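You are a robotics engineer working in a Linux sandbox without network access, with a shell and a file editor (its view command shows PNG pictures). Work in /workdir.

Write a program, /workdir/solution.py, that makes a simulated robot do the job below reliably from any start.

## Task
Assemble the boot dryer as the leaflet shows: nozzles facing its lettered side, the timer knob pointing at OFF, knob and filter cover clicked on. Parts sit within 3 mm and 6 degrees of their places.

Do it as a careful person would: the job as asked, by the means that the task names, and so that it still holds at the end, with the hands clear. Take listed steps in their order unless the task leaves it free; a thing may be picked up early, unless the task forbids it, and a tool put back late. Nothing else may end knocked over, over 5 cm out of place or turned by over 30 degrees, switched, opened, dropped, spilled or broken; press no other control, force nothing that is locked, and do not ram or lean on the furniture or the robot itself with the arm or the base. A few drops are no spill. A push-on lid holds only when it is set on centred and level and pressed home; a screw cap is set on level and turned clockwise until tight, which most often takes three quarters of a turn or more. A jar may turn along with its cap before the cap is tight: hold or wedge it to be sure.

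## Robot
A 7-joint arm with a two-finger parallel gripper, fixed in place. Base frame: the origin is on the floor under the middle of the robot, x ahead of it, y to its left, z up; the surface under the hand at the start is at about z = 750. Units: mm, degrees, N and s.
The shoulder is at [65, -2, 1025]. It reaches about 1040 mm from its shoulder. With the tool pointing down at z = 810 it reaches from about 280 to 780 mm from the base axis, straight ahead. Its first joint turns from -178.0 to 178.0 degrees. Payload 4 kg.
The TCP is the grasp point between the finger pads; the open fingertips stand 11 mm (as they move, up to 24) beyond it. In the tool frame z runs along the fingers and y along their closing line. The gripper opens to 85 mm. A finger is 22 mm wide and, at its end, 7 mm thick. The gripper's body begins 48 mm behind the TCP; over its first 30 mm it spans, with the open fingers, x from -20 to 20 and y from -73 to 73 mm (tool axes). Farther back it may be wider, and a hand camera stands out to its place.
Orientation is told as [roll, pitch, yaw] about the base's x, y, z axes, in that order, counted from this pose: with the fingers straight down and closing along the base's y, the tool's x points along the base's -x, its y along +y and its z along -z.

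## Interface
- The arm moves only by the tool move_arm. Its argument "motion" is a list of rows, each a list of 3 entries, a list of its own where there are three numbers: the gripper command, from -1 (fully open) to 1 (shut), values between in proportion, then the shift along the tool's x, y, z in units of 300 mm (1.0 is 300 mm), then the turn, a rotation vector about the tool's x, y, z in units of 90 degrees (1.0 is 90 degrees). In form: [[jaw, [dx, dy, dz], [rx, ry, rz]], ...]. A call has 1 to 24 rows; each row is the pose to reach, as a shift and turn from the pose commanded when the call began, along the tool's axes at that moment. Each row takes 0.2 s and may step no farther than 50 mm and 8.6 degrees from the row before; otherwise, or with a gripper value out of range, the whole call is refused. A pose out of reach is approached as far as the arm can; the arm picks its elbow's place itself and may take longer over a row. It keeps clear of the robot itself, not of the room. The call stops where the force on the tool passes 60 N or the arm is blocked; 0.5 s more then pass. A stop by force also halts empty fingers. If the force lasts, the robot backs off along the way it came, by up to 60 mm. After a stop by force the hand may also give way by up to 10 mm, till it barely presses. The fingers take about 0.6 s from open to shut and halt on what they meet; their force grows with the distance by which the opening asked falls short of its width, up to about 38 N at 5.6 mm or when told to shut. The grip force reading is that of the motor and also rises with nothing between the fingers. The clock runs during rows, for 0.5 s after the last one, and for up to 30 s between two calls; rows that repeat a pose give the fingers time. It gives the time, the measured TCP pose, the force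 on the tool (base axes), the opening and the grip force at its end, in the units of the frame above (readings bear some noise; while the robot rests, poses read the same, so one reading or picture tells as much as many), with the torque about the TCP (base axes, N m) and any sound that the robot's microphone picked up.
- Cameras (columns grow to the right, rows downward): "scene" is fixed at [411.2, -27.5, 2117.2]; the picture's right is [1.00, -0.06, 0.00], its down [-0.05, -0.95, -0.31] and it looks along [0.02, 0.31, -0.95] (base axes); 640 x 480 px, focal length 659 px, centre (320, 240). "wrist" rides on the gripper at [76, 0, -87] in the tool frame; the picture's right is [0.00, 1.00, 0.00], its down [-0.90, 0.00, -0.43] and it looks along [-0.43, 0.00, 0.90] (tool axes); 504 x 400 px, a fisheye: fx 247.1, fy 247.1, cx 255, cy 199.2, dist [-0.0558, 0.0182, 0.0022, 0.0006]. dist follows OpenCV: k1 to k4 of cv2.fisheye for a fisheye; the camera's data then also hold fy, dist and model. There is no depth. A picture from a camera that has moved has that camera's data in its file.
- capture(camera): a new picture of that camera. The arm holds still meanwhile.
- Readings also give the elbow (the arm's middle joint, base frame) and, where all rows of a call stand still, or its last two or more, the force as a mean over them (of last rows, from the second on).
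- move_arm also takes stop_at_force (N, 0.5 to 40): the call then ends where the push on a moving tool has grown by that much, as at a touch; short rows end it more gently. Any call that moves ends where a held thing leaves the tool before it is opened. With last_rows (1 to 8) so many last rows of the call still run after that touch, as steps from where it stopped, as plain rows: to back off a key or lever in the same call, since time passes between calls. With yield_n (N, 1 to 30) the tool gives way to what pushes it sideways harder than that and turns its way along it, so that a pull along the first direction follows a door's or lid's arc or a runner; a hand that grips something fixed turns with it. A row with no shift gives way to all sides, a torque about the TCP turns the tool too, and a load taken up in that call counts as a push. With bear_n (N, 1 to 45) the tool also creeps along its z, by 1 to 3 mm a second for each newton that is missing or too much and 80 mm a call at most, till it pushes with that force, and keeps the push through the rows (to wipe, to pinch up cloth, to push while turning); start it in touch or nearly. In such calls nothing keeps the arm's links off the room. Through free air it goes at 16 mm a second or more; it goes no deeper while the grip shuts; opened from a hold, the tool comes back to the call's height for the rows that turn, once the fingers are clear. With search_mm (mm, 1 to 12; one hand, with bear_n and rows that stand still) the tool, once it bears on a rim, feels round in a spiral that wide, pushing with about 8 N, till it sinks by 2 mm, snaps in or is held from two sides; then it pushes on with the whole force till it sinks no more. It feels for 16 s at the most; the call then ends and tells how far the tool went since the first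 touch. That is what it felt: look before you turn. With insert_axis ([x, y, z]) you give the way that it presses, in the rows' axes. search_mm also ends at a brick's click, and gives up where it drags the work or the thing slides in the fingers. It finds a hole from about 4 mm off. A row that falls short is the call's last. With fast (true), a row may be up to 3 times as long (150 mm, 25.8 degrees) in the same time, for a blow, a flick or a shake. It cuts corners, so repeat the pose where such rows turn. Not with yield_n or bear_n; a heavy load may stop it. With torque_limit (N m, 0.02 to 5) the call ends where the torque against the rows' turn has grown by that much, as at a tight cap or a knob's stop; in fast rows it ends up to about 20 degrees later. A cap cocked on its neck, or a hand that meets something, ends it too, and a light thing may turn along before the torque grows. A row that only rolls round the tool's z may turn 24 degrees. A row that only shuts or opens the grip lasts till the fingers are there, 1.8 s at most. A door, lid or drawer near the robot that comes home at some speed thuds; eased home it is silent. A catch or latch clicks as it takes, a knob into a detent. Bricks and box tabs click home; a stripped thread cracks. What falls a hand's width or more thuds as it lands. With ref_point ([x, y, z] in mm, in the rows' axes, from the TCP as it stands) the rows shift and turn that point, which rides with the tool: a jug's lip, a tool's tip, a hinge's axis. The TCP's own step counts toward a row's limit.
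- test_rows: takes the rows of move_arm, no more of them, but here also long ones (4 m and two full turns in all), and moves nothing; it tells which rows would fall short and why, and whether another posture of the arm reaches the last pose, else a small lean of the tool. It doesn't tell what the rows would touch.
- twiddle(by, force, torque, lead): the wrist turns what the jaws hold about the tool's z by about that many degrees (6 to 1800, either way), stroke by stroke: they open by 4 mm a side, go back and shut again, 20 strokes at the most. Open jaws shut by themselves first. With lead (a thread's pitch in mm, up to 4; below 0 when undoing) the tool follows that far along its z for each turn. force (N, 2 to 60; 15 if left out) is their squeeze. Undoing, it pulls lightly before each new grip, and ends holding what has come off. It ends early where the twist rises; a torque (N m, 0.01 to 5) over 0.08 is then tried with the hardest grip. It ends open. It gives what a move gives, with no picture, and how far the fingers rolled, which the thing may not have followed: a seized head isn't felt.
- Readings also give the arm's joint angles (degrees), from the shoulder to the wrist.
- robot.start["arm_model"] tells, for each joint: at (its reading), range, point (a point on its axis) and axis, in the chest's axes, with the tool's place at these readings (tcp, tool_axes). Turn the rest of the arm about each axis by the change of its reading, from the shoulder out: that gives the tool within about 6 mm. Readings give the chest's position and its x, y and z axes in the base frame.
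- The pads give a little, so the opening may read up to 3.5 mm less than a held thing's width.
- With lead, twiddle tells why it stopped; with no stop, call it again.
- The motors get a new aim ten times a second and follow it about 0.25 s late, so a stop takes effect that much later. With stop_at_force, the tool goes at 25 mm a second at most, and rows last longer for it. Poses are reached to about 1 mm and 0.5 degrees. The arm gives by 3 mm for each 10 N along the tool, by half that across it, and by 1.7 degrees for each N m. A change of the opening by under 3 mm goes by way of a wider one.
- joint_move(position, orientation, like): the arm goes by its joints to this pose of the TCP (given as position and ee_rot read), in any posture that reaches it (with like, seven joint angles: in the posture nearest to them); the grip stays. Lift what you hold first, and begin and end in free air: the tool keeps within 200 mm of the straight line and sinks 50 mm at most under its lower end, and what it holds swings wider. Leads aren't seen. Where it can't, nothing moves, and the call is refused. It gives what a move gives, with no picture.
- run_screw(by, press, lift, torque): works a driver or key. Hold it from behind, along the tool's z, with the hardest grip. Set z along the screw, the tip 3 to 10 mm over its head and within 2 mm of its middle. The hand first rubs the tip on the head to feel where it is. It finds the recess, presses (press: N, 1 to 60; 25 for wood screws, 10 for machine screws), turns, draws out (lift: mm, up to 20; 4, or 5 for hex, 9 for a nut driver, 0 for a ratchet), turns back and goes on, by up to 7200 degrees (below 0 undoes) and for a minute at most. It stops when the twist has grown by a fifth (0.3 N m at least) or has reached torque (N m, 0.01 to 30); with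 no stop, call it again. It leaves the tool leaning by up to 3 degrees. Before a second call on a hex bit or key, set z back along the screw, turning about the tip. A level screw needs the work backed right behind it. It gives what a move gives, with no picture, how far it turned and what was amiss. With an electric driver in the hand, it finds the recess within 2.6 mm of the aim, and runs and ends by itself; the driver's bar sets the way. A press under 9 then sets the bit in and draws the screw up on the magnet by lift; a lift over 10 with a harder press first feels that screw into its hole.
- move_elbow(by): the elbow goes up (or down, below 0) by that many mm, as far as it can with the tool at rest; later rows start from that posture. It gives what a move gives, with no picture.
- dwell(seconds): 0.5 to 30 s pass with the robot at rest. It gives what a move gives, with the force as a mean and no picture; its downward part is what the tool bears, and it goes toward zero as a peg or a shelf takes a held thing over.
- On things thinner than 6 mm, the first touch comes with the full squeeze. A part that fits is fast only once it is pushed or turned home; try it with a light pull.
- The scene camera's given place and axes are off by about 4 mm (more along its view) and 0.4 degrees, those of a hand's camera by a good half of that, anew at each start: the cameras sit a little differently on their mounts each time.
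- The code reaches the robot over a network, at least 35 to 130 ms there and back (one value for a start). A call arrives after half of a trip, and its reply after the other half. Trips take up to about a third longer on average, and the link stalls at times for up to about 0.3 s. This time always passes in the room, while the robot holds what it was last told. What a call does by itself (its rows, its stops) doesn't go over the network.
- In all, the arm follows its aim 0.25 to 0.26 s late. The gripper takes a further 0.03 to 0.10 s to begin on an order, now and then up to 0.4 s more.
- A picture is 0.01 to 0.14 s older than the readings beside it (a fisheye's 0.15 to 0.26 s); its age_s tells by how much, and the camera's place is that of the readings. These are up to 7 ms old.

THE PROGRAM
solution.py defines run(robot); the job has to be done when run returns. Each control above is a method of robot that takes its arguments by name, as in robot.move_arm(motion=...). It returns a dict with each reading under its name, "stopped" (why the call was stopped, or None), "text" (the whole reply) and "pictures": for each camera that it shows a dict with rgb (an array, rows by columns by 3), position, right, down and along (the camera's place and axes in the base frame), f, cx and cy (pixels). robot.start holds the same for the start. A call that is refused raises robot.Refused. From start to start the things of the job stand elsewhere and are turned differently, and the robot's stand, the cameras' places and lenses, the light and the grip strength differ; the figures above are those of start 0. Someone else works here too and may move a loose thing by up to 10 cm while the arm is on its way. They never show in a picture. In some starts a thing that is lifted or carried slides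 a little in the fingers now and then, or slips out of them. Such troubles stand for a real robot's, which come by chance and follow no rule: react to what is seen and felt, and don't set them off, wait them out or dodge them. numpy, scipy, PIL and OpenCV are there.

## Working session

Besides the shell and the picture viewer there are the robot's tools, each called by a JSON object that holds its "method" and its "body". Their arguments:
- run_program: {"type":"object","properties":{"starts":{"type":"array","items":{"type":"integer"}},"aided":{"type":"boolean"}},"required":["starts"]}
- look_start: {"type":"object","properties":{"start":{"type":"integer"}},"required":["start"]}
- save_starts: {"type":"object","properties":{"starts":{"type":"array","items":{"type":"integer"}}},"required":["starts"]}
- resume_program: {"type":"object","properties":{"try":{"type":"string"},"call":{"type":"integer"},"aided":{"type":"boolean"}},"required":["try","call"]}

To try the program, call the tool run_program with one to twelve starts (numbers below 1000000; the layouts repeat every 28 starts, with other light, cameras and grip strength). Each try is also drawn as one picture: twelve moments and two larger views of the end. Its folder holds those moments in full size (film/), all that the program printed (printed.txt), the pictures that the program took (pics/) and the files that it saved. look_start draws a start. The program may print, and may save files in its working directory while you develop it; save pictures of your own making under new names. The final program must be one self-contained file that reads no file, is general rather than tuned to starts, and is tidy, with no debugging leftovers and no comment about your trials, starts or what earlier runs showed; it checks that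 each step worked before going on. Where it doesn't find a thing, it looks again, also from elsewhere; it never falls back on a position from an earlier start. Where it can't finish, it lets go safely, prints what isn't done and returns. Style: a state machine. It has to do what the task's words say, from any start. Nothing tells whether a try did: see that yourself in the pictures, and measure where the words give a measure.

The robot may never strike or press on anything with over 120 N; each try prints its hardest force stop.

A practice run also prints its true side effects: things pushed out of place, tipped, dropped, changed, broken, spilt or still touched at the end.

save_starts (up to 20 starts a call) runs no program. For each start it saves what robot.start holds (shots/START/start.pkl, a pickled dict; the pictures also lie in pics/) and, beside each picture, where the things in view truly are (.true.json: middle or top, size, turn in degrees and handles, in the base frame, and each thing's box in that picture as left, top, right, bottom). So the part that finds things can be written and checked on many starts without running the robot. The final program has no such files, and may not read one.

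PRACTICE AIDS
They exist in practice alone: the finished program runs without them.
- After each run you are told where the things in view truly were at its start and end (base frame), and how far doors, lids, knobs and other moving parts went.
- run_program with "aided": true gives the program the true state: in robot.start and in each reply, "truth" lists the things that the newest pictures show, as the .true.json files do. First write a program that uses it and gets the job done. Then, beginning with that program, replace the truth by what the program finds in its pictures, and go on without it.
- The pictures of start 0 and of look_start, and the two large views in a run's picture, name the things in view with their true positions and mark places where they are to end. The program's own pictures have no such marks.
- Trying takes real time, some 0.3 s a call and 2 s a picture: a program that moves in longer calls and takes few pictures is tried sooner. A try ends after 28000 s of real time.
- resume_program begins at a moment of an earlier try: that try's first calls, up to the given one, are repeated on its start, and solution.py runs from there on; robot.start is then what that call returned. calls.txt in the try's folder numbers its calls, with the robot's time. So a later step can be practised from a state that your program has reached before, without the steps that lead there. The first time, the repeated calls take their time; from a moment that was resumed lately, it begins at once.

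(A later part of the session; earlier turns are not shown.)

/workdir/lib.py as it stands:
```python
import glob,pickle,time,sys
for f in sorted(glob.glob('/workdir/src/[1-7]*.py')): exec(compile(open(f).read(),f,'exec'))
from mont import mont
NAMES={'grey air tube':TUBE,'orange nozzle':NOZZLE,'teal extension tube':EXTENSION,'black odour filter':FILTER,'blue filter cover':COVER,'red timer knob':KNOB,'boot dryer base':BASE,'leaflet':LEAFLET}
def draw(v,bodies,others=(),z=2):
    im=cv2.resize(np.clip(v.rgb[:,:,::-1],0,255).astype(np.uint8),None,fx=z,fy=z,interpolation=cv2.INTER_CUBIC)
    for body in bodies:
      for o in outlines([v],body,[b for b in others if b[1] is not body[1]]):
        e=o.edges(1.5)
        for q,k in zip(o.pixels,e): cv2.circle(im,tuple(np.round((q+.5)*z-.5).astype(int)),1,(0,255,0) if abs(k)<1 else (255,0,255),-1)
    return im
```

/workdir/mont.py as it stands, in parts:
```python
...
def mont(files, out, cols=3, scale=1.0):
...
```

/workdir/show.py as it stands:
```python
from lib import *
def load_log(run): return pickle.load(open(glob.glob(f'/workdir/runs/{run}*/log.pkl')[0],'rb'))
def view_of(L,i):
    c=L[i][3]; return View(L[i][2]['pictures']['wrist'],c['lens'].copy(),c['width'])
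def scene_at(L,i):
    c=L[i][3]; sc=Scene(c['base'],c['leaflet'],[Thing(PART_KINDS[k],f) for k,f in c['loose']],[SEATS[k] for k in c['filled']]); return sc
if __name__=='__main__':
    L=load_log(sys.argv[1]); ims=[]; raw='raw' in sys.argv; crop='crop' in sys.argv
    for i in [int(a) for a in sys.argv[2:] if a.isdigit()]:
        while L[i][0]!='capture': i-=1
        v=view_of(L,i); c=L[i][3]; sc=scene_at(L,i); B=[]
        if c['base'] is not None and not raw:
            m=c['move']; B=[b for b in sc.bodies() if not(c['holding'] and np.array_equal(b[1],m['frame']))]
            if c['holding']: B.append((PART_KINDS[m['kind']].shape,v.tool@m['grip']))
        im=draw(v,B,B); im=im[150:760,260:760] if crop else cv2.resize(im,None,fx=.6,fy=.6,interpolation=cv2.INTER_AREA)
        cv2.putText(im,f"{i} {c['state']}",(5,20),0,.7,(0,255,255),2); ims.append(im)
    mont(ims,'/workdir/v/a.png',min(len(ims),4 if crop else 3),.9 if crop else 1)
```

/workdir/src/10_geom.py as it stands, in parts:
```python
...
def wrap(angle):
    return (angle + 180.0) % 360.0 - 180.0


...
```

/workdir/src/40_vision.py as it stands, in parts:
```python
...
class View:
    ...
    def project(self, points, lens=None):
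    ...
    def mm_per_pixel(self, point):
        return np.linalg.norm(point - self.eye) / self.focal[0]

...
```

{"method": "run_program", "body": {"starts": [0,8,9,10,11,12,13,14,15,16,17,18], "aided": true}}

```text
start 0: the program ran to its end; ended at 859 s after 380 calls; force stops 0; side effects: none; picture: runs/017_start0/film.png
truly, at the start (base frame, mm): boot dryer base middle [438.0, 453.0, 787.0], turned 128.0 degrees; grey air tube middle [250.0, 680.0, 798.0], turned 147.0 degrees; orange nozzle middle [159.0, 489.0, 792.0], turned -135.0 degrees; grey air tube middle [720.0, 314.0, 798.0], turned -25.0 degrees; orange nozzle middle [516.0, 101.0, 792.0], turned 133.0 degrees; grey air tube middle [260.0, 517.0, 798.0], turned -61.0 degrees; teal extension tube middle [103.0, 455.0, 783.0], turned -38.0 degrees; orange nozzle middle [198.0, 619.0, 792.0], turned -129.0 degrees; grey air tube middle [618.0, 363.0, 798.0], turned -145.0 degrees; teal extension tube middle [317.0, 317.0, 783.0], turned 34.0 degrees; orange nozzle middle [544.0, 180.0, 792.0], turned -146.0 degrees; black odour filter middle [286.0, 412.0, 767.0], turned -24.0 degrees; blue filter cover middle [421.0, 186.0, 762.0], turned -1.0 degrees; red timer knob middle [236.0, 317.0, 759.0], turned -126.0 degrees
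truly, at the end (base frame, mm): boot dryer base middle [438.0, 453.0, 787.0], turned 128.0 degrees; grey air tube middle [273.0, 779.0, 769.0], turned 167.0 degrees; orange nozzle middle [159.0, 489.0, 792.0], turned -135.0 degrees; grey air tube middle [422.0, 543.0, 852.0], turned -2.0 degrees; orange nozzle middle [516.0, 101.0, 792.0], turned 133.0 degrees; grey air tube middle [355.0, 490.0, 852.0], turned -82.0 degrees; teal extension tube middle [103.0, 455.0, 783.0], turned -38.0 degrees; orange nozzle middle [198.0, 619.0, 792.0], turned -129.0 degrees; grey air tube middle [521.0, 417.0, 852.0], turned -134.0 degrees; teal extension tube middle [317.0, 317.0, 783.0], turned 34.0 degrees; orange nozzle middle [544.0, 180.0, 792.0], turned -146.0 degrees; blue filter cover middle [410.0, 431.0, 828.0], turned -11.0 degrees; red timer knob middle [469.0, 478.0, 812.0], turned 129.0 degrees
filled 6 clock 858.5 cpu 125

start 8: the program ran to its end; ended at 339 s after 149 calls; force stops 0; side effects: timer knob on the floor; picture: runs/017_start8/film.png
truly, at the start (base frame, mm): boot dryer base middle [309.0, 533.0, 787.0], turned -48.0 degrees; grey air tube middle [102.0, 441.0, 798.0], turned 113.0 degrees; orange nozzle middle [55.0, 591.0, 792.0], turned 20.0 degrees; grey air tube middle [426.0, 582.0, 798.0], turned 48.0 degrees; orange nozzle middle [339.0, 295.0, 792.0], turned 128.0 degrees; grey air tube middle [150.0, 613.0, 798.0], turned 115.0 degrees; teal extension tube middle [51.0, 486.0, 783.0], turned 129.0 degrees; orange nozzle middle [132.0, 707.0, 792.0], turned -102.0 degrees; grey air tube middle [457.0, 365.0, 798.0], turned 176.0 degrees; teal extension tube middle [610.0, 409.0, 783.0], turned -29.0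 degrees; orange nozzle middle [436.0, 254.0, 792.0], turned 160.0 degrees; black odour filter middle [181.0, 468.0, 767.0], turned -61.0 degrees; blue filter cover middle [231.0, 355.0, 762.0], turned -80.0 degrees; red timer knob middle [150.0, 391.0, 759.0], turned -141.0 degrees
truly, at the end (base frame, mm): boot dryer base middle [309.0, 533.0, 787.0], turned -48.0 degrees; grey air tube middle [102.0, 441.0, 798.0], turned 113.0 degrees; orange nozzle middle [55.0, 591.0, 792.0], turned 20.0 degrees; grey air tube middle [426.0, 582.0, 798.0], turned 48.0 degrees; orange nozzle middle [339.0, 295.0, 792.0], turned 128.0 degrees; grey air tube middle [150.0, 613.0, 798.0], turned 115.0 degrees; teal extension tube middle [51.0, 486.0, 783.0], turned 129.0 degrees; orange nozzle middle [132.0, 707.0, 792.0], turned -102.0 degrees; grey air tube middle [457.0, 365.0, 798.0], turned 176.0 degrees; teal extension tube middle [610.0, 409.0, 783.0], turned -29.0 degrees; orange nozzle middle [436.0, 254.0, 792.0], turned 160.0 degrees; blue filter cover middle [335.0, 557.0, 828.0], turned -113.0 degrees
filled 2 clock 339.2 cpu 44

start 9: the program ran to its end; ended at 1170 s after 522 calls; force stops 0; side effects: none; picture: runs/017_start9/film.png
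truly, at the start (base frame, mm): boot dryer base middle [526.0, 292.0, 787.0], turned 150.0 degrees; grey air tube middle [387.0, 170.0, 798.0], turned -32.0 degrees; orange nozzle middle [266.0, 329.0, 792.0], turned -48.0 degrees; grey air tube middle [732.0, 144.0, 798.0], turned 92.0 degrees; orange nozzle middle [578.0, -22.0, 792.0], turned -169.0 degrees; grey air tube middle [305.0, 260.0, 798.0], turned 45.0 degrees; teal extension tube middle [360.0, 514.0, 783.0], turned -134.0 degrees; orange nozzle middle [221.0, 409.0, 792.0], turned -14.0 degrees; grey air tube middle [860.0, 184.0, 798.0], turned -6.0 degrees; teal extension tube middle [639.0, 62.0, 783.0], turned 114.0 degrees; orange nozzle middle [746.0, 48.0, 792.0], turned -77.0 degrees; black odour filter middle [329.0, 382.0, 767.0], turned -20.0 degrees; blue filter cover middle [501.0, 55.0, 762.0], turned -17.0 degrees; red timer knob middle [296.0, 178.0, 759.0], turned -68.0 degrees; black brush middle [145.0, 506.0, 766.0], turned -68.0 degrees
truly, at the end (base frame, mm): boot dryer base middle [526.0, 292.0, 787.0], turned 150.0 degrees; grey air tube middle [573.0, 214.0, 852.0], turned -37.0 degrees; orange nozzle middle [579.0, 223.0, 976.0], turned 149.0 degrees; grey air tube middle [478.0, 369.0, 852.0], turned 121.0 degrees; orange nozzle middle [482.0, 377.0, 926.0], turned 150.0 degrees; grey air tube middle [435.0, 295.0, 852.0], turned 15.0 degrees; teal extension tube middle [573.0, 214.0, 917.0], turned -164.0 degrees; orange nozzle middle [165.0, 418.0, 776.0], turned -139.0 degrees; grey air tube middle [616.0, 289.0, 852.0], turned 8.0 degrees; teal extension tube middle [435.0, 295.0, 917.0], turned 158.0 degrees; orange nozzle middle [621.0, 298.0, 926.0], turned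 149.0 degrees; blue filter cover middle [508.0, 261.0, 828.0], turned 29.0 degrees; red timer knob middle [546.0, 326.0, 812.0], turned 150.0 degrees
filled 12 clock 1169.7 cpu 113

start 10: the program ran to its end; ended at 208 s after 98 calls; force stops 0; side effects: none; picture: runs/017_start10/film.png
truly, at the start (base frame, mm): boot dryer base middle [521.0, 508.0, 787.0], turned -51.0 degrees; grey air tube middle [232.0, 615.0, 798.0], turned 87.0 degrees; orange nozzle middle [223.0, 500.0, 792.0], turned 178.0 degrees; grey air tube middle [686.0, 418.0, 798.0], turned 113.0 degrees; orange nozzle middle [489.0, 256.0, 792.0], turned 32.0 degrees; grey air tube middle [388.0, 698.0, 798.0], turned 77.0 degrees; teal extension tube middle [302.0, 645.0, 783.0], turned 84.0 degrees; orange nozzle middle [261.0, 788.0, 792.0], turned 130.0 degrees; grey air tube middle [454.0, 352.0, 798.0], turned -33.0 degrees; teal extension tube middle [368.0, 441.0, 783.0], turned -65.0 degrees; orange nozzle middle [672.0, 308.0, 792.0], turned 139.0 degrees; black odour filter middle [293.0, 541.0, 767.0], turned -21.0 degrees; blue filter cover middle [387.0, 310.0, 762.0], turned 73.0 degrees; red timer knob middle [297.0, 375.0, 759.0], turned -58.0 degrees
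truly, at the end (base frame, mm): boot dryer base middle [521.0, 508.0, 787.0], turned -51.0 degrees; grey air tube middle [232.0, 615.0, 798.0], turned 87.0 degrees; orange nozzle middle [223.0, 500.0, 792.0], turned 178.0 degrees; grey air tube middle [686.0, 418.0, 798.0], turned 113.0 degrees; orange nozzle middle [489.0, 256.0, 792.0], turned 32.0 degrees; grey air tube middle [388.0, 698.0, 798.0], turned 77.0 degrees; teal extension tube middle [302.0, 645.0, 783.0], turned 84.0 degrees; orange nozzle middle [261.0, 788.0, 792.0], turned 130.0 degrees; grey air tube middle [454.0, 352.0, 798.0], turned -33.0 degrees; teal extension tube middle [368.0, 441.0, 783.0], turned -65.0 degrees; orange nozzle middle [672.0, 308.0, 792.0], turned 139.0 degrees; blue filter cover middle [548.0, 530.0, 828.0], turned 68.0 degrees; red timer knob middle [311.0, 448.0, 759.0], turned -71.0 degrees
filled 2 clock 208.0 cpu 25

start 11: the program ran to its end; ended at 652 s after 351 calls; force stops 0; side effects: none; picture: runs/017_start11/film.png
truly, at the start (base frame, mm): boot dryer base middle [372.0, 441.0, 787.0], turned -45.0 degrees; grey air tube middle [203.0, 695.0, 798.0], turned -94.0 degrees; orange nozzle middle [78.0, 490.0, 792.0], turned 59.0 degrees; grey air tube middle [546.0, 281.0, 798.0], turned -19.0 degrees; orange nozzle middle [396.0, 155.0, 792.0], turned -13.0 degrees; grey air tube middle [352.0, 658.0, 798.0], turned 82.0 degrees; teal extension tube middle [298.0, 706.0, 783.0], turned 158.0 degrees; orange nozzle middle [143.0, 576.0, 792.0], turned 16.0 degrees; grey air tube middle [422.0, 585.0, 798.0], turned -124.0 degrees; teal extension tube middle [655.0, 293.0, 783.0], turned 133.0 degrees; orange nozzle middle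 [527.0, 185.0, 792.0], turned 165.0 degrees; black odour filter middle [181.0, 402.0, 767.0], turned -81.0 degrees; blue filter cover middle [306.0, 283.0, 762.0], turned -46.0 degrees; red timer knob middle [259.0, 369.0, 759.0], turned 111.0 degrees; black brush middle [3.0, 718.0, 766.0], turned -68.0 degrees
truly, at the end (base frame, mm): boot dryer base middle [372.0, 440.0, 787.0], turned -45.0 degrees; grey air tube middle [458.0, 415.0, 852.0], turned -124.0 degrees; orange nozzle middle [337.0, 520.0, 976.0], turned -45.0 degrees; grey air tube middle [398.0, 353.0, 852.0], turned -4.0 degrees; orange nozzle middle [451.0, 408.0, 976.0], turned -45.0 degrees; grey air tube middle [345.0, 528.0, 852.0], turned 52.0 degrees; teal extension tube middle [345.0, 528.0, 917.0], turned 142.0 degrees; orange nozzle middle [277.0, 459.0, 926.0], turned -45.0 degrees; grey air tube middle [285.0, 466.0, 852.0], turned -127.0 degrees; teal extension tube middle [458.0, 415.0, 917.0], turned 179.0 degrees; orange nozzle middle [391.0, 346.0, 926.0], turned -45.0 degrees; blue filter cover middle [397.0, 466.0, 828.0], turned -61.0 degrees; red timer knob middle [343.0, 412.0, 812.0], turned -45.0 degrees
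filled 13 clock 652.4 cpu 44

start 12: the program ran to its end; ended at 622 s after 347 calls; force stops 0; side effects: none; picture: runs/017_start12/film.png
truly, at the start (base frame, mm): boot dryer base middle [690.0, 148.0, 787.0], turned -94.0 degrees; grey air tube middle [474.0, 264.0, 798.0], turned 166.0 degrees; orange nozzle middle [559.0, 323.0, 792.0], turned -56.0 degrees; grey air tube middle [833.0, 131.0, 798.0], turned -174.0 degrees; orange nozzle middle [543.0, -45.0, 792.0], turned -138.0 degrees; grey air tube middle [762.0, 437.0, 798.0], turned -24.0 degrees; teal extension tube middle [595.0, 425.0, 783.0], turned 111.0 degrees; orange nozzle middle [676.0, 371.0, 792.0], turned -123.0 degrees; grey air tube middle [756.0, -163.0, 798.0], turned -148.0 degrees; teal extension tube middle [627.0, -78.0, 783.0], turned -65.0 degrees; orange nozzle middle [512.0, -194.0, 792.0], turned -123.0 degrees; black odour filter middle [538.0, 221.0, 767.0], turned -111.0 degrees; blue filter cover middle [550.0, 120.0, 762.0], turned 169.0 degrees; red timer knob middle [466.0, 124.0, 759.0], turned -122.0 degrees
truly, at the end (base frame, mm): boot dryer base middle [690.0, 148.0, 787.0], turned -94.0 degrees; grey air tube middle [642.0, 70.0, 852.0], turned 147.0 degrees; orange nozzle middle [631.0, 71.0, 926.0], turned -94.0 degrees; grey air tube middle [728.0, 65.0, 852.0], turned 176.0 degrees; orange nozzle middle [718.0, 65.0, 976.0], turned -94.0 degrees; grey air tube middle [738.0, 224.0, 852.0], turned -42.0 degrees; teal extension tube middle [739.0, 225.0, 917.0], turned 18.0 degrees; orange nozzle middle [643.0, 231.0, 926.0], turned -94.0 degrees; grey air tube middle [653.0, 230.0, 852.0], turned -107.0 degrees; teal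 extension tube middle [728.0, 64.0, 917.0], turned -38.0 degrees; orange nozzle middle [728.0, 225.0, 976.0], turned -94.0 degrees; blue filter cover middle [726.0, 145.0, 828.0], turned 135.0 degrees; red timer knob middle [650.0, 150.0, 812.0], turned -94.0 degrees
filled 13 clock 622.0 cpu 41

start 13: the program ran to its end; ended at 544 s after 303 calls; force stops 0; side effects: none; picture: runs/017_start13/film.png
truly, at the start (base frame, mm): boot dryer base middle [382.0, 481.0, 787.0], turned -45.0 degrees; grey air tube middle [231.0, 745.0, 798.0], turned 59.0 degrees; orange nozzle middle [58.0, 522.0, 792.0], turned 101.0 degrees; grey air tube middle [531.0, 363.0, 798.0], turned 92.0 degrees; orange nozzle middle [422.0, 185.0, 792.0], turned 152.0 degrees; grey air tube middle [272.0, 641.0, 798.0], turned -135.0 degrees; teal extension tube middle [362.0, 667.0, 783.0], turned -24.0 degrees; orange nozzle middle [113.0, 611.0, 792.0], turned 4.0 degrees; grey air tube middle [441.0, 299.0, 798.0], turned 112.0 degrees; teal extension tube middle [557.0, 485.0, 783.0], turned -33.0 degrees; orange nozzle middle [551.0, 236.0, 792.0], turned 69.0 degrees; black odour filter middle [224.0, 449.0, 767.0], turned -32.0 degrees; blue filter cover middle [338.0, 246.0, 762.0], turned -173.0 degrees; red timer knob middle [299.0, 399.0, 759.0], turned -70.0 degrees
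truly, at the end (base frame, mm): boot dryer base middle [382.0, 481.0, 787.0], turned -45.0 degrees; grey air tube middle [355.0, 568.0, 852.0], turned 45.0 degrees; orange nozzle middle [349.0, 562.0, 976.0], turned -45.0 degrees; grey air tube middle [295.0, 507.0, 852.0], turned 107.0 degrees; orange nozzle middle [461.0, 448.0, 976.0], turned -45.0 degrees; grey air tube middle [468.0, 455.0, 852.0], turned -165.0 degrees; teal extension tube middle [356.0, 569.0, 917.0], turned -10.0 degrees; orange nozzle middle [288.0, 500.0, 926.0], turned -45.0 degrees; grey air tube middle [408.0, 394.0, 852.0], turned 112.0 degrees; teal extension tube middle [468.0, 455.0, 917.0], turned -33.0 degrees; orange nozzle middle [400.0, 387.0, 926.0], turned -45.0 degrees; blue filter cover middle [407.0, 506.0, 828.0], turned -158.0 degrees; red timer knob middle [353.0, 453.0, 812.0], turned -45.0 degrees
filled 13 clock 544.4 cpu 35

start 14: the program ran to its end; ended at 656 s after 358 calls; force stops 0; side effects: none; picture: runs/017_start14/film.png
truly, at the start (base frame, mm): boot dryer base middle [454.0, 561.0, 787.0], turned -42.0 degrees; grey air tube middle [343.0, 727.0, 798.0], turned 41.0 degrees; orange nozzle middle [247.0, 620.0, 792.0], turned -167.0 degrees; grey air tube middle [585.0, 431.0, 798.0], turned 49.0 degrees; orange nozzle middle [449.0, 302.0, 792.0], turned -136.0 degrees; grey air tube middle [374.0, 463.0, 798.0], turned 81.0 degrees; teal extension tube middle [148.0, 575.0, 783.0], turned 10.0 degrees; orange nozzle middle [270.0, 772.0, 792.0], turned 166.0 degrees; grey air tube middle [632.0, 385.0, 798.0], turned 11.0 degrees; teal extension tube middle [579.0, 316.0, 783.0], turned -94.0 degrees; orange nozzle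 middle [518.0, 368.0, 792.0], turned -153.0 degrees; black odour filter middle [224.0, 538.0, 767.0], turned -28.0 degrees; blue filter cover middle [362.0, 340.0, 762.0], turned 3.0 degrees; red timer knob middle [248.0, 470.0, 759.0], turned -130.0 degrees
truly, at the end (base frame, mm): boot dryer base middle [454.0, 561.0, 787.0], turned -42.0 degrees; grey air tube middle [424.0, 646.0, 852.0], turned 29.0 degrees; orange nozzle middle [359.0, 576.0, 926.0], turned -43.0 degrees; grey air tube middle [366.0, 583.0, 852.0], turned 67.0 degrees; orange nozzle middle [418.0, 639.0, 976.0], turned -42.0 degrees; grey air tube middle [485.0, 476.0, 852.0], turned 69.0 degrees; teal extension tube middle [543.0, 540.0, 917.0], turned -16.0 degrees; orange nozzle middle [536.0, 533.0, 976.0], turned -42.0 degrees; grey air tube middle [543.0, 540.0, 852.0], turned 75.0 degrees; teal extension tube middle [424.0, 647.0, 917.0], turned -32.0 degrees; orange nozzle middle [479.0, 468.0, 926.0], turned -42.0 degrees; blue filter cover middle [478.0, 588.0, 828.0], turned 20.0 degrees; red timer knob middle [428.0, 531.0, 812.0], turned -41.0 degrees
filled 13 clock 656.4 cpu 34

start 15: the program ran to its end; ended at 1646 s after 638 calls; force stops 0; side effects: none; picture: runs/017_start15/film.png
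truly, at the start (base frame, mm): boot dryer base middle [563.0, 218.0, 787.0], turned -50.0 degrees; grey air tube middle [521.0, 400.0, 798.0], turned 46.0 degrees; orange nozzle middle [339.0, 101.0, 792.0], turned 88.0 degrees; grey air tube middle [617.0, -141.0, 798.0], turned -84.0 degrees; orange nozzle middle [645.0, 29.0, 792.0], turned -82.0 degrees; grey air tube middle [300.0, 355.0, 798.0], turned 126.0 degrees; teal extension tube middle [469.0, 455.0, 783.0], turned 79.0 degrees; orange nozzle middle [432.0, 390.0, 792.0], turned -153.0 degrees; grey air tube middle [760.0, -28.0, 798.0], turned 179.0 degrees; teal extension tube middle [722.0, 136.0, 783.0], turned 91.0 degrees; orange nozzle middle [700.0, -108.0, 792.0], turned -180.0 degrees; black odour filter middle [394.0, 166.0, 767.0], turned -53.0 degrees; blue filter cover middle [491.0, 94.0, 762.0], turned -23.0 degrees; red timer knob middle [487.0, -30.0, 759.0], turned 176.0 degrees; black brush middle [215.0, 435.0, 766.0], turned -68.0 degrees
truly, at the end (base frame, mm): boot dryer base middle [563.0, 218.0, 787.0], turned -51.0 degrees; grey air tube middle [545.0, 308.0, 852.0], turned 39.0 degrees; orange nozzle middle [639.0, 177.0, 976.0], turned -51.0 degrees; grey air tube middle [581.0, 129.0, 852.0], turned -60.0 degrees; orange nozzle middle [573.0, 122.0, 926.0], turned -51.0 degrees; grey air tube middle [479.0, 253.0, 852.0], turned 95.0 degrees; teal extension tube middle [545.0, 308.0, 917.0], turned 85.0 degrees; orange nozzle middle [470.0, 247.0, 926.0], turned -51.0 degrees; grey air tube middle [647.0, 184.0, 852.0], turned -155.0 degrees; teal extension tube middle [647.0, 184.0, 917.0], turned 115.0 degrees; orange nozzle middle [370.0, 619.0, 776.0], turned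 -7.0 degrees; blue filter cover middle [591.0, 241.0, 828.0], turned -13.0 degrees; red timer knob middle [532.0, 193.0, 812.0], turned -50.0 degrees
filled 12 clock 1646.0 cpu 288

start 16: the program ran to its end; ended at 1029 s after 484 calls; force stops 0; side effects: air nozzle on the floor; picture: runs/017_start16/film.png
truly, at the start (base frame, mm): boot dryer base middle [427.0, 465.0, 787.0], turned -38.0 degrees; grey air tube middle [131.0, 750.0, 798.0], turned 117.0 degrees; orange nozzle middle [68.0, 556.0, 792.0], turned -152.0 degrees; grey air tube middle [466.0, 250.0, 798.0], turned -163.0 degrees; orange nozzle middle [482.0, 155.0, 792.0], turned 71.0 degrees; grey air tube middle [276.0, 707.0, 798.0], turned 144.0 degrees; teal extension tube middle [326.0, 617.0, 783.0], turned 45.0 degrees; orange nozzle middle [148.0, 499.0, 792.0], turned 142.0 degrees; grey air tube middle [324.0, 208.0, 798.0], turned -142.0 degrees; teal extension tube middle [691.0, 482.0, 783.0], turned -1.0 degrees; orange nozzle middle [584.0, 288.0, 792.0], turned -150.0 degrees; black odour filter middle [232.0, 429.0, 767.0], turned -29.0 degrees; blue filter cover middle [349.0, 301.0, 762.0], turned 107.0 degrees; red timer knob middle [263.0, 325.0, 759.0], turned -35.0 degrees
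truly, at the end (base frame, mm): boot dryer base middle [427.0, 465.0, 787.0], turned -38.0 degrees; grey air tube middle [516.0, 449.0, 852.0], turned 79.0 degrees; orange nozzle middle [332.0, 473.0, 926.0], turned -37.0 degrees; grey air tube middle [464.0, 382.0, 852.0], turned -158.0 degrees; orange nozzle middle [1581.0, -415.0, 27.0], turned 125.0 degrees; grey air tube middle [390.0, 548.0, 852.0], turned 111.0 degrees; teal extension tube middle [389.0, 548.0, 917.0], turned -8.0 degrees; orange nozzle middle [510.0, 442.0, 976.0], turned -38.0 degrees; grey air tube middle [337.0, 481.0, 852.0], turned -123.0 degrees; teal extension tube middle [517.0, 449.0, 917.0], turned -8.0 degrees; orange nozzle middle [458.0, 374.0, 926.0], turned -38.0 degrees; blue filter cover middle [449.0, 493.0, 828.0], turned 98.0 degrees; red timer knob middle [402.0, 434.0, 812.0], turned -38.0 degrees
filled 12 clock 1028.8 cpu 63

start 17: the program ran to its end; ended at 604 s after 336 calls; force stops 0; side effects: none; picture: runs/017_start17/film.png
truly, at the start (base frame, mm): boot dryer base middle [456.0, 556.0, 787.0], turned -58.0 degrees; grey air tube middle [393.0, 881.0, 798.0], turned 92.0 degrees; orange nozzle middle [182.0, 544.0, 792.0], turned 49.0 degrees; grey air tube middle [417.0, 367.0, 798.0], turned -6.0 degrees; orange nozzle middle [441.0, 283.0, 792.0], turned -144.0 degrees; grey air tube middle [200.0, 631.0, 798.0], turned 78.0 degrees; teal extension tube middle [286.0, 392.0, 783.0], turned -79.0 degrees; orange nozzle middle [275.0, 687.0, 792.0], turned -65.0 degrees; grey air tube middle [682.0, 293.0, 798.0], turned -40.0 degrees; teal extension tube middle [710.0, 411.0, 783.0], turned 96.0 degrees; orange nozzle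 middle [631.0, 350.0, 792.0], turned 89.0 degrees; black odour filter middle [259.0, 462.0, 767.0], turned -62.0 degrees; blue filter cover middle [343.0, 338.0, 762.0], turned 50.0 degrees; red timer knob middle [351.0, 467.0, 759.0], turned 2.0 degrees
truly, at the end (base frame, mm): boot dryer base middle [456.0, 556.0, 787.0], turned -58.0 degrees; grey air tube middle [461.0, 465.0, 852.0], turned -28.0 degrees; orange nozzle middle [442.0, 643.0, 976.0], turned -58.0 degrees; grey air tube middle [377.0, 602.0, 852.0], turned -5.0 degrees; orange nozzle middle [526.0, 506.0, 976.0], turned -58.0 degrees; grey air tube middle [534.0, 511.0, 852.0], turned 49.0 degrees; teal extension tube middle [535.0, 511.0, 917.0], turned -91.0 degrees; orange nozzle middle [368.0, 596.0, 926.0], turned -58.0 degrees; grey air tube middle [451.0, 647.0, 852.0], turned 37.0 degrees; teal extension tube middle [451.0, 648.0, 917.0], turned 127.0 degrees; orange nozzle middle [451.0, 459.0, 926.0], turned -58.0 degrees; blue filter cover middle [487.0, 575.0, 828.0], turned 97.0 degrees; red timer knob middle [422.0, 535.0, 812.0], turned -58.0 degrees
filled 13 clock 604.2 cpu 34

start 18: the program ran to its end; ended at 737 s after 400 calls; force stops 0; side effects: none; picture: runs/017_start18/film.png
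truly, at the start (base frame, mm): boot dryer base middle [276.0, 587.0, 787.0], turned -45.0 degrees; grey air tube middle [52.0, 573.0, 798.0], turned -38.0 degrees; orange nozzle middle [90.0, 669.0, 792.0], turned -69.0 degrees; grey air tube middle [507.0, 551.0, 798.0], turned -63.0 degrees; orange nozzle middle [284.0, 331.0, 792.0], turned 2.0 degrees; grey air tube middle [106.0, 801.0, 798.0], turned 161.0 degrees; teal extension tube middle [185.0, 719.0, 783.0], turned -130.0 degrees; orange nozzle middle [-27.0, 649.0, 792.0], turned -44.0 degrees; grey air tube middle [462.0, 315.0, 798.0], turned -178.0 degrees; teal extension tube middle [374.0, 444.0, 783.0], turned 24.0 degrees; orange nozzle middle [376.0, 251.0, 792.0], turned 37.0 degrees; black odour filter middle [113.0, 528.0, 767.0], turned -37.0 degrees; blue filter cover middle [195.0, 420.0, 762.0], turned -60.0 degrees; red timer knob middle [109.0, 438.0, 759.0], turned 168.0 degrees
truly, at the end (base frame, mm): boot dryer base middle [276.0, 587.0, 787.0], turned -45.0 degrees; grey air tube middle [189.0, 613.0, 852.0], turned -59.0 degrees; orange nozzle middle [182.0, 605.0, 926.0], turned -45.0 degrees; grey air tube middle [362.0, 560.0, 852.0], turned -47.0 degrees; orange nozzle middle [243.0, 666.0, 976.0], turned -45.0 degrees; grey air tube middle [250.0, 674.0, 852.0], turned 147.0 degrees; teal extension tube middle [250.0, 673.0, 917.0], turned -70.0 degrees; orange nozzle middle [296.0, 493.0, 926.0], turned -45.0 degrees; grey air tube middle [303.0, 500.0, 852.0], turned -165.0 degrees; teal extension tube middle [362.0, 561.0, 917.0], turned 80.0 degrees; orange nozzle middle [355.0, 554.0, 976.0], turned -45.0 degrees; blue filter cover middle [301.0, 612.0, 828.0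], turned -106.0 degrees; red timer knob middle [247.0, 559.0, 812.0], turned -46.0 degrees
filled 13 clock 737.1 cpu 50
```

```bash
cd /workdir && cat > det.sh <<'E'
#!/bin/bash
for d in $(ls -d runs/$1*); do echo "== $d"; grep -v -E "^   plan .* tilt 0 -> \(|touch \[.* -?[0-2]\.[0-9 ]?\]$|survey ->|review ->|is assembled|^   lens .*True parts 13|lower  s[0-9]+ .*(snap|touch)|b8 .*sank" $d/details.txt | cut -c1-170 | uniq | head -${2:-25}; done
E
chmod +x det.sh; ./det.sh 017; cat t13.out
```

```text
== runs/017_start0
      #40 carry  Fz0 stop 9: the held thing left the tool 
Setback: the odour filter slipped out of the fingers.
    search -> CHOOSE 4s cpu #53
      SLID [-0.5  1.  -6.1] err [ 0.1  1.  -6.1] yaw - tilt 0.2/1 #87
      #151 carry  Fz-0 stop 9: the held thing left the tool 
Setback: the air tube slipped out of the fingers.
    search -> CHOOSE 23s cpu #200
      SLID [-1.2  0.6  7.3] err [0.6 1.2 7.3] yaw - tilt 0.1/0 #213
   plan air tube [261. 785. 769.] tilt 90 -> [ -6. 616. 769.] cost 2.6 lean 20/20 open 62 #245
    choose -> APPROACH 13s cpu #245
The air tube is no longer where it was.
Setback: things have moved.
      #369 search  Fz0 out of reach, approached as far as the arm can: row 19 (row 19: the arm would meet the robot's body 
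      #375 search  Fz-0 out of reach, approached as far as the arm can: row 11 (row 11: the arm would meet the robot's body 
    search -> CHOOSE 54s cpu #376
Setback: there is no way to take the air tube to its place.
Not done: air tube, extension tube, extension tube, nozzle, nozzle, nozzle, nozzle.
    give_up -> WITHDRAW 0s cpu #376
== runs/017_start10
Setback: the timer knob is not between the fingers.
    search -> CHOOSE 1s cpu #97
Setback: there is no way to take the timer knob to its place.
Not done: timer knob, air tube, air tube, air tube, air tube, extension tube, extension tube, nozzle, nozzle, nozzle, nozzle.
    give_up -> WITHDRAW 0s cpu #97
== runs/017_start11
Setback: the odour filter is not between the fingers.
    search -> CHOOSE 4s cpu #50
Setback: the extension tube is not between the fingers.
    search -> CHOOSE 1s cpu #216
== runs/017_start12
Setback: the odour filter is not between the fingers.
    search -> CHOOSE 4s cpu #50
      #158 lower  b8 Fz9 went: [-5.4, 0.9, -0.5] [-3.9  1.1 -0.1]
== runs/017_start13
== runs/017_start14
      #122 lower  b8 Fz9 went: [-3.2, -3.1, 0.6] [-2.3 -2.6  0.7]
   plan nozzle [271. 770. 792.] tilt 0 -> [415. 330. 750.] cost 1.7 lean 20/20 open 64 #304
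== runs/017_start15
      #109 lower  b8 Fz9 went: [-3.2, -3.0, 0.6] [-3.  -2.8  0.9]
      #202 carry  Fz2 stop 8: the held thing left the tool 
Setback: the extension tube slipped out of the fingers.
    search -> CHOOSE 1s cpu #215
      #243 carry  Fz-0 heard: thud, thud stop 17: the held thing left the tool 
Setback: the nozzle slipped out of the fingers.
    search -> CHOOSE 3s cpu #256
   plan nozzle [758. 140. 770.] tilt 88 -> [386. 469. 768.] cost 3.1 lean 2/2 open 64 #318
      #328 carry  Fz-0 heard: thud stop 13: the held thing left the tool 
Setback: the nozzle slipped out of the fingers.
    search -> CHOOSE 7s cpu #341
   plan nozzle [375. 621. 770.] tilt 88 -> [301. 469. 768.] cost 2.6 lean 2/2 open 64 #341
The nozzle is no longer where it was.
Setback: things have moved.
    search -> CHOOSE 18s cpu #367
   plan nozzle [375. 619. 770.] tilt 88 -> [301. 469. 768.] cost 2.6 lean 2/2 open 64 #367
The nozzle is no longer where it was.
Setback: things have moved.
    search -> CHOOSE 17s cpu #391
   plan nozzle [375. 619. 770.] tilt 88 -> [301. 469. 768.] cost 2.6 lean 2/2 open 64 #391
The nozzle is no longer where it was.
Setback: things have moved.
    search -> CHOOSE 18s cpu #418
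   plan nozzle [375. 619. 770.] tilt 88 -> [301. 469. 768.] cost 2.6 lean 2/2 open 64 #418
The nozzle is no longer where it was.
== runs/017_start16
      SLID [-0.3 -1.4 17.4] err [ 1.1 -1.1 17.4] yaw - tilt 0.2/1 #143
      SLID [-8.9  0.8 10.3] err [ 4.9  7.5 10.3] yaw -5 tilt 0.1/15 #242
      SLID [-0.   0.2  0.6] err [-0.2  0.2  0.6] yaw -5 tilt 0.3/15 #244
Setback: the nozzle did not go home.
      SLID [3.4 0.6 1.4] err [-2.5 -2.3  1.5] yaw -5 tilt 0.1/6 #250
Setback: the nozzle is turned by 7 degrees.
   plan nozzle [334. 473. 927.] tilt 1 -> (-80, -43) cost 0.0 lean 1/0 open 64 #257
    turn -> RELEASE 0s cpu #265
      #297 carry  Fz2 heard: thud, thud, thud, thud stop 7: the held thing left the tool 
Setback: the nozzle slipped out of the fingers.
Setback: the nozzle was not found.
    search -> GIVE_UP 31s cpu #482
Not done: nozzle.
    give_up -> WITHDRAW 0s cpu #482
== runs/017_start17
== runs/017_start18
      SLID [-0.1  1.1  9. ] err [-1.   0.4  9. ] yaw - tilt 0.2/0 #158
Setback: the extension tube is not between the fingers.
    search -> CHOOSE 1s cpu #206
      #299 carry  Fz-1 heard: thud stop 22: the held thing left the tool 
Setback: the nozzle slipped out of the fingers.
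    search -> CHOOSE 3s cpu #310
   plan nozzle [483. 555. 771.] tilt 88 -> [393. 396. 769.] cost 2.7 lean 2/2 open 64 #329
   plan nozzle [436. 390. 771.] tilt 88 -> [425. 386. 751.] cost 8.8 lean 28/62 open 64 #349
      SLID [-0.1 -1.1  0.3] err [ 1.1 -0.2 -0.1] yaw 2 tilt 0.1/4 #360
== runs/017_start8
   plan timer knob [151. 391. 759.] tilt 0 -> [670. 273. 750.] cost 2.7 lean 20/20 open 44 #77
      #94 release  Fz-0 heard: thud 
The timer knob is no longer where it was.
Setback: things have moved.
    search -> CHOOSE 2s cpu #148
Setback: there is no way to take the timer knob to its place.
    choose -> GIVE_UP 10s cpu #148
Not done: timer knob, air tube, air tube, air tube, air tube, extension tube, extension tube, nozzle, nozzle, nozzle, nozzle.
    give_up -> WITHDRAW 0s cpu #148
== runs/017_start9
The nozzle is no longer where it was.
Setback: things have moved.
    search -> CHOOSE 27s cpu #293
   plan nozzle [168. 421. 779.] tilt 90 -> [282. 501. 750.] cost 6.7 lean 50/40 open 64 #315
The nozzle is no longer where it was.
Setback: things have moved.
Setback: the nozzle was not found.
    search -> GIVE_UP 51s cpu #517
Not done: nozzle.
    give_up -> WITHDRAW 0s cpu #517
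0 odour filter 1  [8.3 20/70 ->0] [1.6 0/0 ->seat] 64s
0 filter cover 1  [0.1 0/0 ->90] [7.0 51/40 ->0] [0.6 0/0 ->seat] 8s
0 filter cover 2  [7.0 30/61 ->90] [6.8 51/40 ->0] [0.6 0/0 ->seat] 25s
0 timer knob 1  [6.4 40/40 ->90] [7.4 50/40 ->0] [0.7 0/0 ->seat] 53s
0 timer knob 2  FAIL 27s
0 air tube 1  FAIL 58s
0 air tube 2  FAIL 0s
0 extension tube 1  [0.0 0/0 ->90] [6.0 40/50 ->seat] 30s
0 extension tube 2  [7.4 50/40 ->90] [6.0 40/50 ->seat] 23s
0 nozzle 1  [8.8 28/62 ->0] [0.0 0/0 ->seat] 5s
0 nozzle 2  [8.8 31/56 ->0] [0.0 0/0 ->seat] 3s
0 nozzle 3  [12.2 58/61 ->seat] 4s
0 nozzle 4  [6.9 40/50 ->0] [0.1 0/0 ->seat] 1s
7 odour filter 1  [11.4 20/70 ->seat] 256s
7 filter cover 1  [0.1 0/0 ->90] [7.1 51/40 ->0] [0.9 10/10 ->seat] 11s
7 filter cover 2  FAIL 15s
7 timer knob 1  [5.6 14/14 ->90] [8.5 50/40 ->0] [0.7 0/0 ->seat] 36s
7 timer knob 2  FAIL 4s
7 air tube 1  [8.7 20/70 ->0] [0.2 10/10 ->seat] 14s
7 air tube 2  [6.8 60/30 ->90] [6.2 40/50 ->seat] 14s
7 extension tube 1  FAIL 21s
7 extension tube 2  FAIL 1s
7 nozzle 1  [8.9 28/62 ->0] [0.8 9/10 ->seat] 2s
7 nozzle 2  [8.7 22/65 ->seat] 3s
7 nozzle 3  [12.2 58/61 ->0] [0.8 10/10 ->seat] 3s
7 nozzle 4  [6.4 40/50 ->seat] 1s
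12 odour filter 1  [1.9 17/17 ->90] [8.5 42/50 ->seat] 57s
12 filter cover 1  [0.6 14/14 ->90] [7.4 42/50 ->0] [0.6 0/0 ->seat] 25s
12 filter cover 2  FAIL 8s
12 timer knob 1  [0.0 0/0 ->90] [8.8 40/50 ->0] [0.6 0/0 ->seat] 42s
12 timer knob 2  FAIL 5s
12 air tube 1  [6.8 30/59 ->seat] 15s
12 air tube 2  [6.4 50/40 ->90] [5.9 40/50 ->seat] 19s
12 extension tube 1  [7.8 20/70 ->seat] 11s
12 extension tube 2  FAIL 9s
12 nozzle 1  [2.5 1/1 ->88] [9.0 28/59 ->0] [0.0 0/0 ->seat] 5s
12 nozzle 2  [8.8 28/62 ->seat] 3s
12 nozzle 3  [8.6 40/70 ->0] [0.8 10/10 ->seat] 1s
12 nozzle 4  [7.3 30/59 ->0] [0.0 0/0 ->seat] 1s
```

```bash
cd /workdir
cat > tl.py <<'E'
# timeline of true positions of one kind: prints when something changes
from show import *
L=load_log(sys.argv[1]); name=sys.argv[2]; seen=[]
for i,e in enumerate(L):
    if e[0]=='capture' and int(sys.argv[3])<=i<=int(sys.argv[4]):
        for t in e[2]['truth']:
            key=(t['centre'],t['yaw'],t['tilt'],t['size'])
            if name in t['name'] and not any(np.linalg.norm(np.subtract(key[0],k[0]))<2 and abs(wrap(key[1]-k[1]))<3 for k in seen) and t['centre'][2]<(2000 if len(sys.argv)>5 else 815):
                seen.append(key); print(i,e[3]['state'],*key)
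E
python tl.py 017_start9 nozzle 0 330; grep -n "" runs/017_start9/details.txt | sed -n '14,30p' | cut -c1-150; python tl.py 017_start0 'grey air' 100 260;  python tl.py 017_start15 nozzle 240 380;  python tl.py 017_start18 nozzle 290 380
```

```text
1 unfold [266.0, 329.0, 792.0] -48.0 0 [42.0, 57.0, 83.0]
1 unfold [578.0, -22.0, 792.0] -169.0 0 [42.0, 57.0, 83.0]
1 unfold [221.0, 409.0, 792.0] -14.0 0 [42.0, 57.0, 83.0]
1 unfold [746.0, 48.0, 792.0] -77.0 0 [42.0, 57.0, 83.0]
261 approach [165.0, 418.0, 776.0] -139.0 103 [42.0, 57.0, 83.0]
14:   plan extension tube [639.  63. 783.] tilt 0 -> (80, 43) cost 0.0 lean 0/0 open 62 #197
15:   plan nozzle [746.  49. 792.] tilt 0 -> (-80, -43) cost 0.9 lean 0/0 open 64 #216
16:   plan nozzle [578. -21. 792.] tilt 0 -> (80, -43) cost 0.1 lean 0/0 open 64 #238
17:   plan nozzle [222. 410. 792.] tilt 0 -> (-80, 43) cost 0.2 lean 0/0 open 64 #259
18:The nozzle is no longer where it was.
19:Setback: things have moved.
20:    search -> CHOOSE 27s cpu #293
21:   plan nozzle [267. 330. 792.] tilt 0 -> (-80, 43) cost 0.2 lean 0/0 open 64 #293
22:   plan nozzle [168. 421. 779.] tilt 90 -> [282. 501. 750.] cost 6.7 lean 50/40 open 64 #315
23:The nozzle is no longer where it was.
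24:Setback: things have moved.
25:Setback: the nozzle was not found.
26:    search -> GIVE_UP 51s cpu #517
27:Not done: nozzle.
28:    give_up -> WITHDRAW 0s cpu #517
102 approach [250.0, 680.0, 798.0] 147.0 0 [38.0, 38.0, 96.0]
102 approach [720.0, 314.0, 798.0] -25.0 0 [38.0, 38.0, 96.0]
102 approach [260.0, 517.0, 798.0] -61.0 0 [38.0, 38.0, 96.0]
102 approach [618.0, 363.0, 798.0] -145.0 0 [38.0, 38.0, 96.0]
154 search [273.0, 779.0, 769.0] 167.0 90 [38.0, 38.0, 96.0]
240 grasp [339.0, 101.0, 792.0] 88.0 0 [42.0, 57.0, 83.0]
240 grasp [645.0, 29.0, 792.0] -82.0 0 [42.0, 57.0, 83.0]
240 grasp [432.0, 390.0, 792.0] -153.0 0 [42.0, 57.0, 83.0]
240 grasp [700.0, -108.0, 792.0] -180.0 0 [42.0, 57.0, 83.0]
246 search [757.0, 139.0, 770.0] -80.0 89 [42.0, 57.0, 83.0]
326 grasp [757.0, 137.0, 770.0] -117.0 88 [42.0, 57.0, 83.0]
331 search [370.0, 619.0, 776.0] -7.0 103 [42.0, 57.0, 83.0]
293 approach [284.0, 331.0, 792.0] 2.0 0 [42.0, 57.0, 83.0]
293 approach [376.0, 251.0, 792.0] 37.0 0 [42.0, 57.0, 83.0]
302 search [484.0, 555.0, 770.0] 112.0 89 [42.0, 57.0, 83.0]
336 grasp [485.0, 553.0, 770.0] 157.0 88 [42.0, 57.0, 83.0]
340 align [436.0, 386.0, 799.0] -28.0 88 [42.0, 57.0, 83.0]
342 align [434.0, 389.0, 800.0] -28.0 88 [42.0, 57.0, 83.0]
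348 inspect [437.0, 390.0, 770.0] -77.0 89 [42.0, 57.0, 83.0]
356 grasp [436.0, 392.0, 770.0] -62.0 88 [42.0, 57.0, 83.0]
367 inspect [431.0, 386.0, 792.0] 88.0 0 [42.0, 57.0, 83.0]
```

```bash
cd /workdir && python - <<'E'
from show import *
L=load_log('017_start9')
print([ (i,e[3]['state']) for i,e in enumerate(L[:262]) if e[0]=='capture' and any(abs(t['centre'][0]-221)<3 and 'nozzle' in t['name'] for t in e[2]['truth'])][-5:])
for i in range(256,262): print(i,L[i][0],L[i][2].get('position'),L[i][2].get('clock'),[l for l in L[i][2]['text'].split('\n') if 'heard' in l])
ims=[]
def crop(L,i,p,half,gain=1.2):
    v=view_of(L,i); q=v.project(np.array(p,float)).round().astype(int); r=int(half/v.mm_per_pixel(np.array(p,float)))+2
    sc=scene_at(L,i); im=draw(v,[b.body for b in sc.loose],z=4)[max(q[1]-r,0)*4:(q[1]+r)*4,max(q[0]-r,0)*4:(q[0]+r)*4]
    ims.append(cv2.resize(im,(360,360),interpolation=cv2.INTER_AREA))
def cap(L,i):
    while L[i][0]!='capture': i+=1
    return i
for i in (264,267,315): crop(L,cap(L,i),(165,418,776),80)
L=load_log('017_start15')
crop(L,cap(L,341),(370,619,776),80); crop(L,cap(L,318),(757,139,770),80);  crop(L,326,(757,139,770),80)
L=load_log('017_start0')
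for i in (154,245): crop(L,cap(L,i),(273,779,769),110)
mont(ims,'v/a.png',4,1)
E
```

```text
[(243, 'grasp'), (246, 'grasp'), (249, 'carry'), (252, 'align'), (258, 'inspect')]
256 move_arm [479.0, 371.4, 938.0] 466.4 []
257 move_arm [478.3, 372.3, 999.0] 467.8 []
258 capture None None []
259 move_arm [223.6, 414.9, 1011.6] 471.2 []
260 move_arm [224.4, 416.4, 872.7] 473.4 []
261 capture None None []
```

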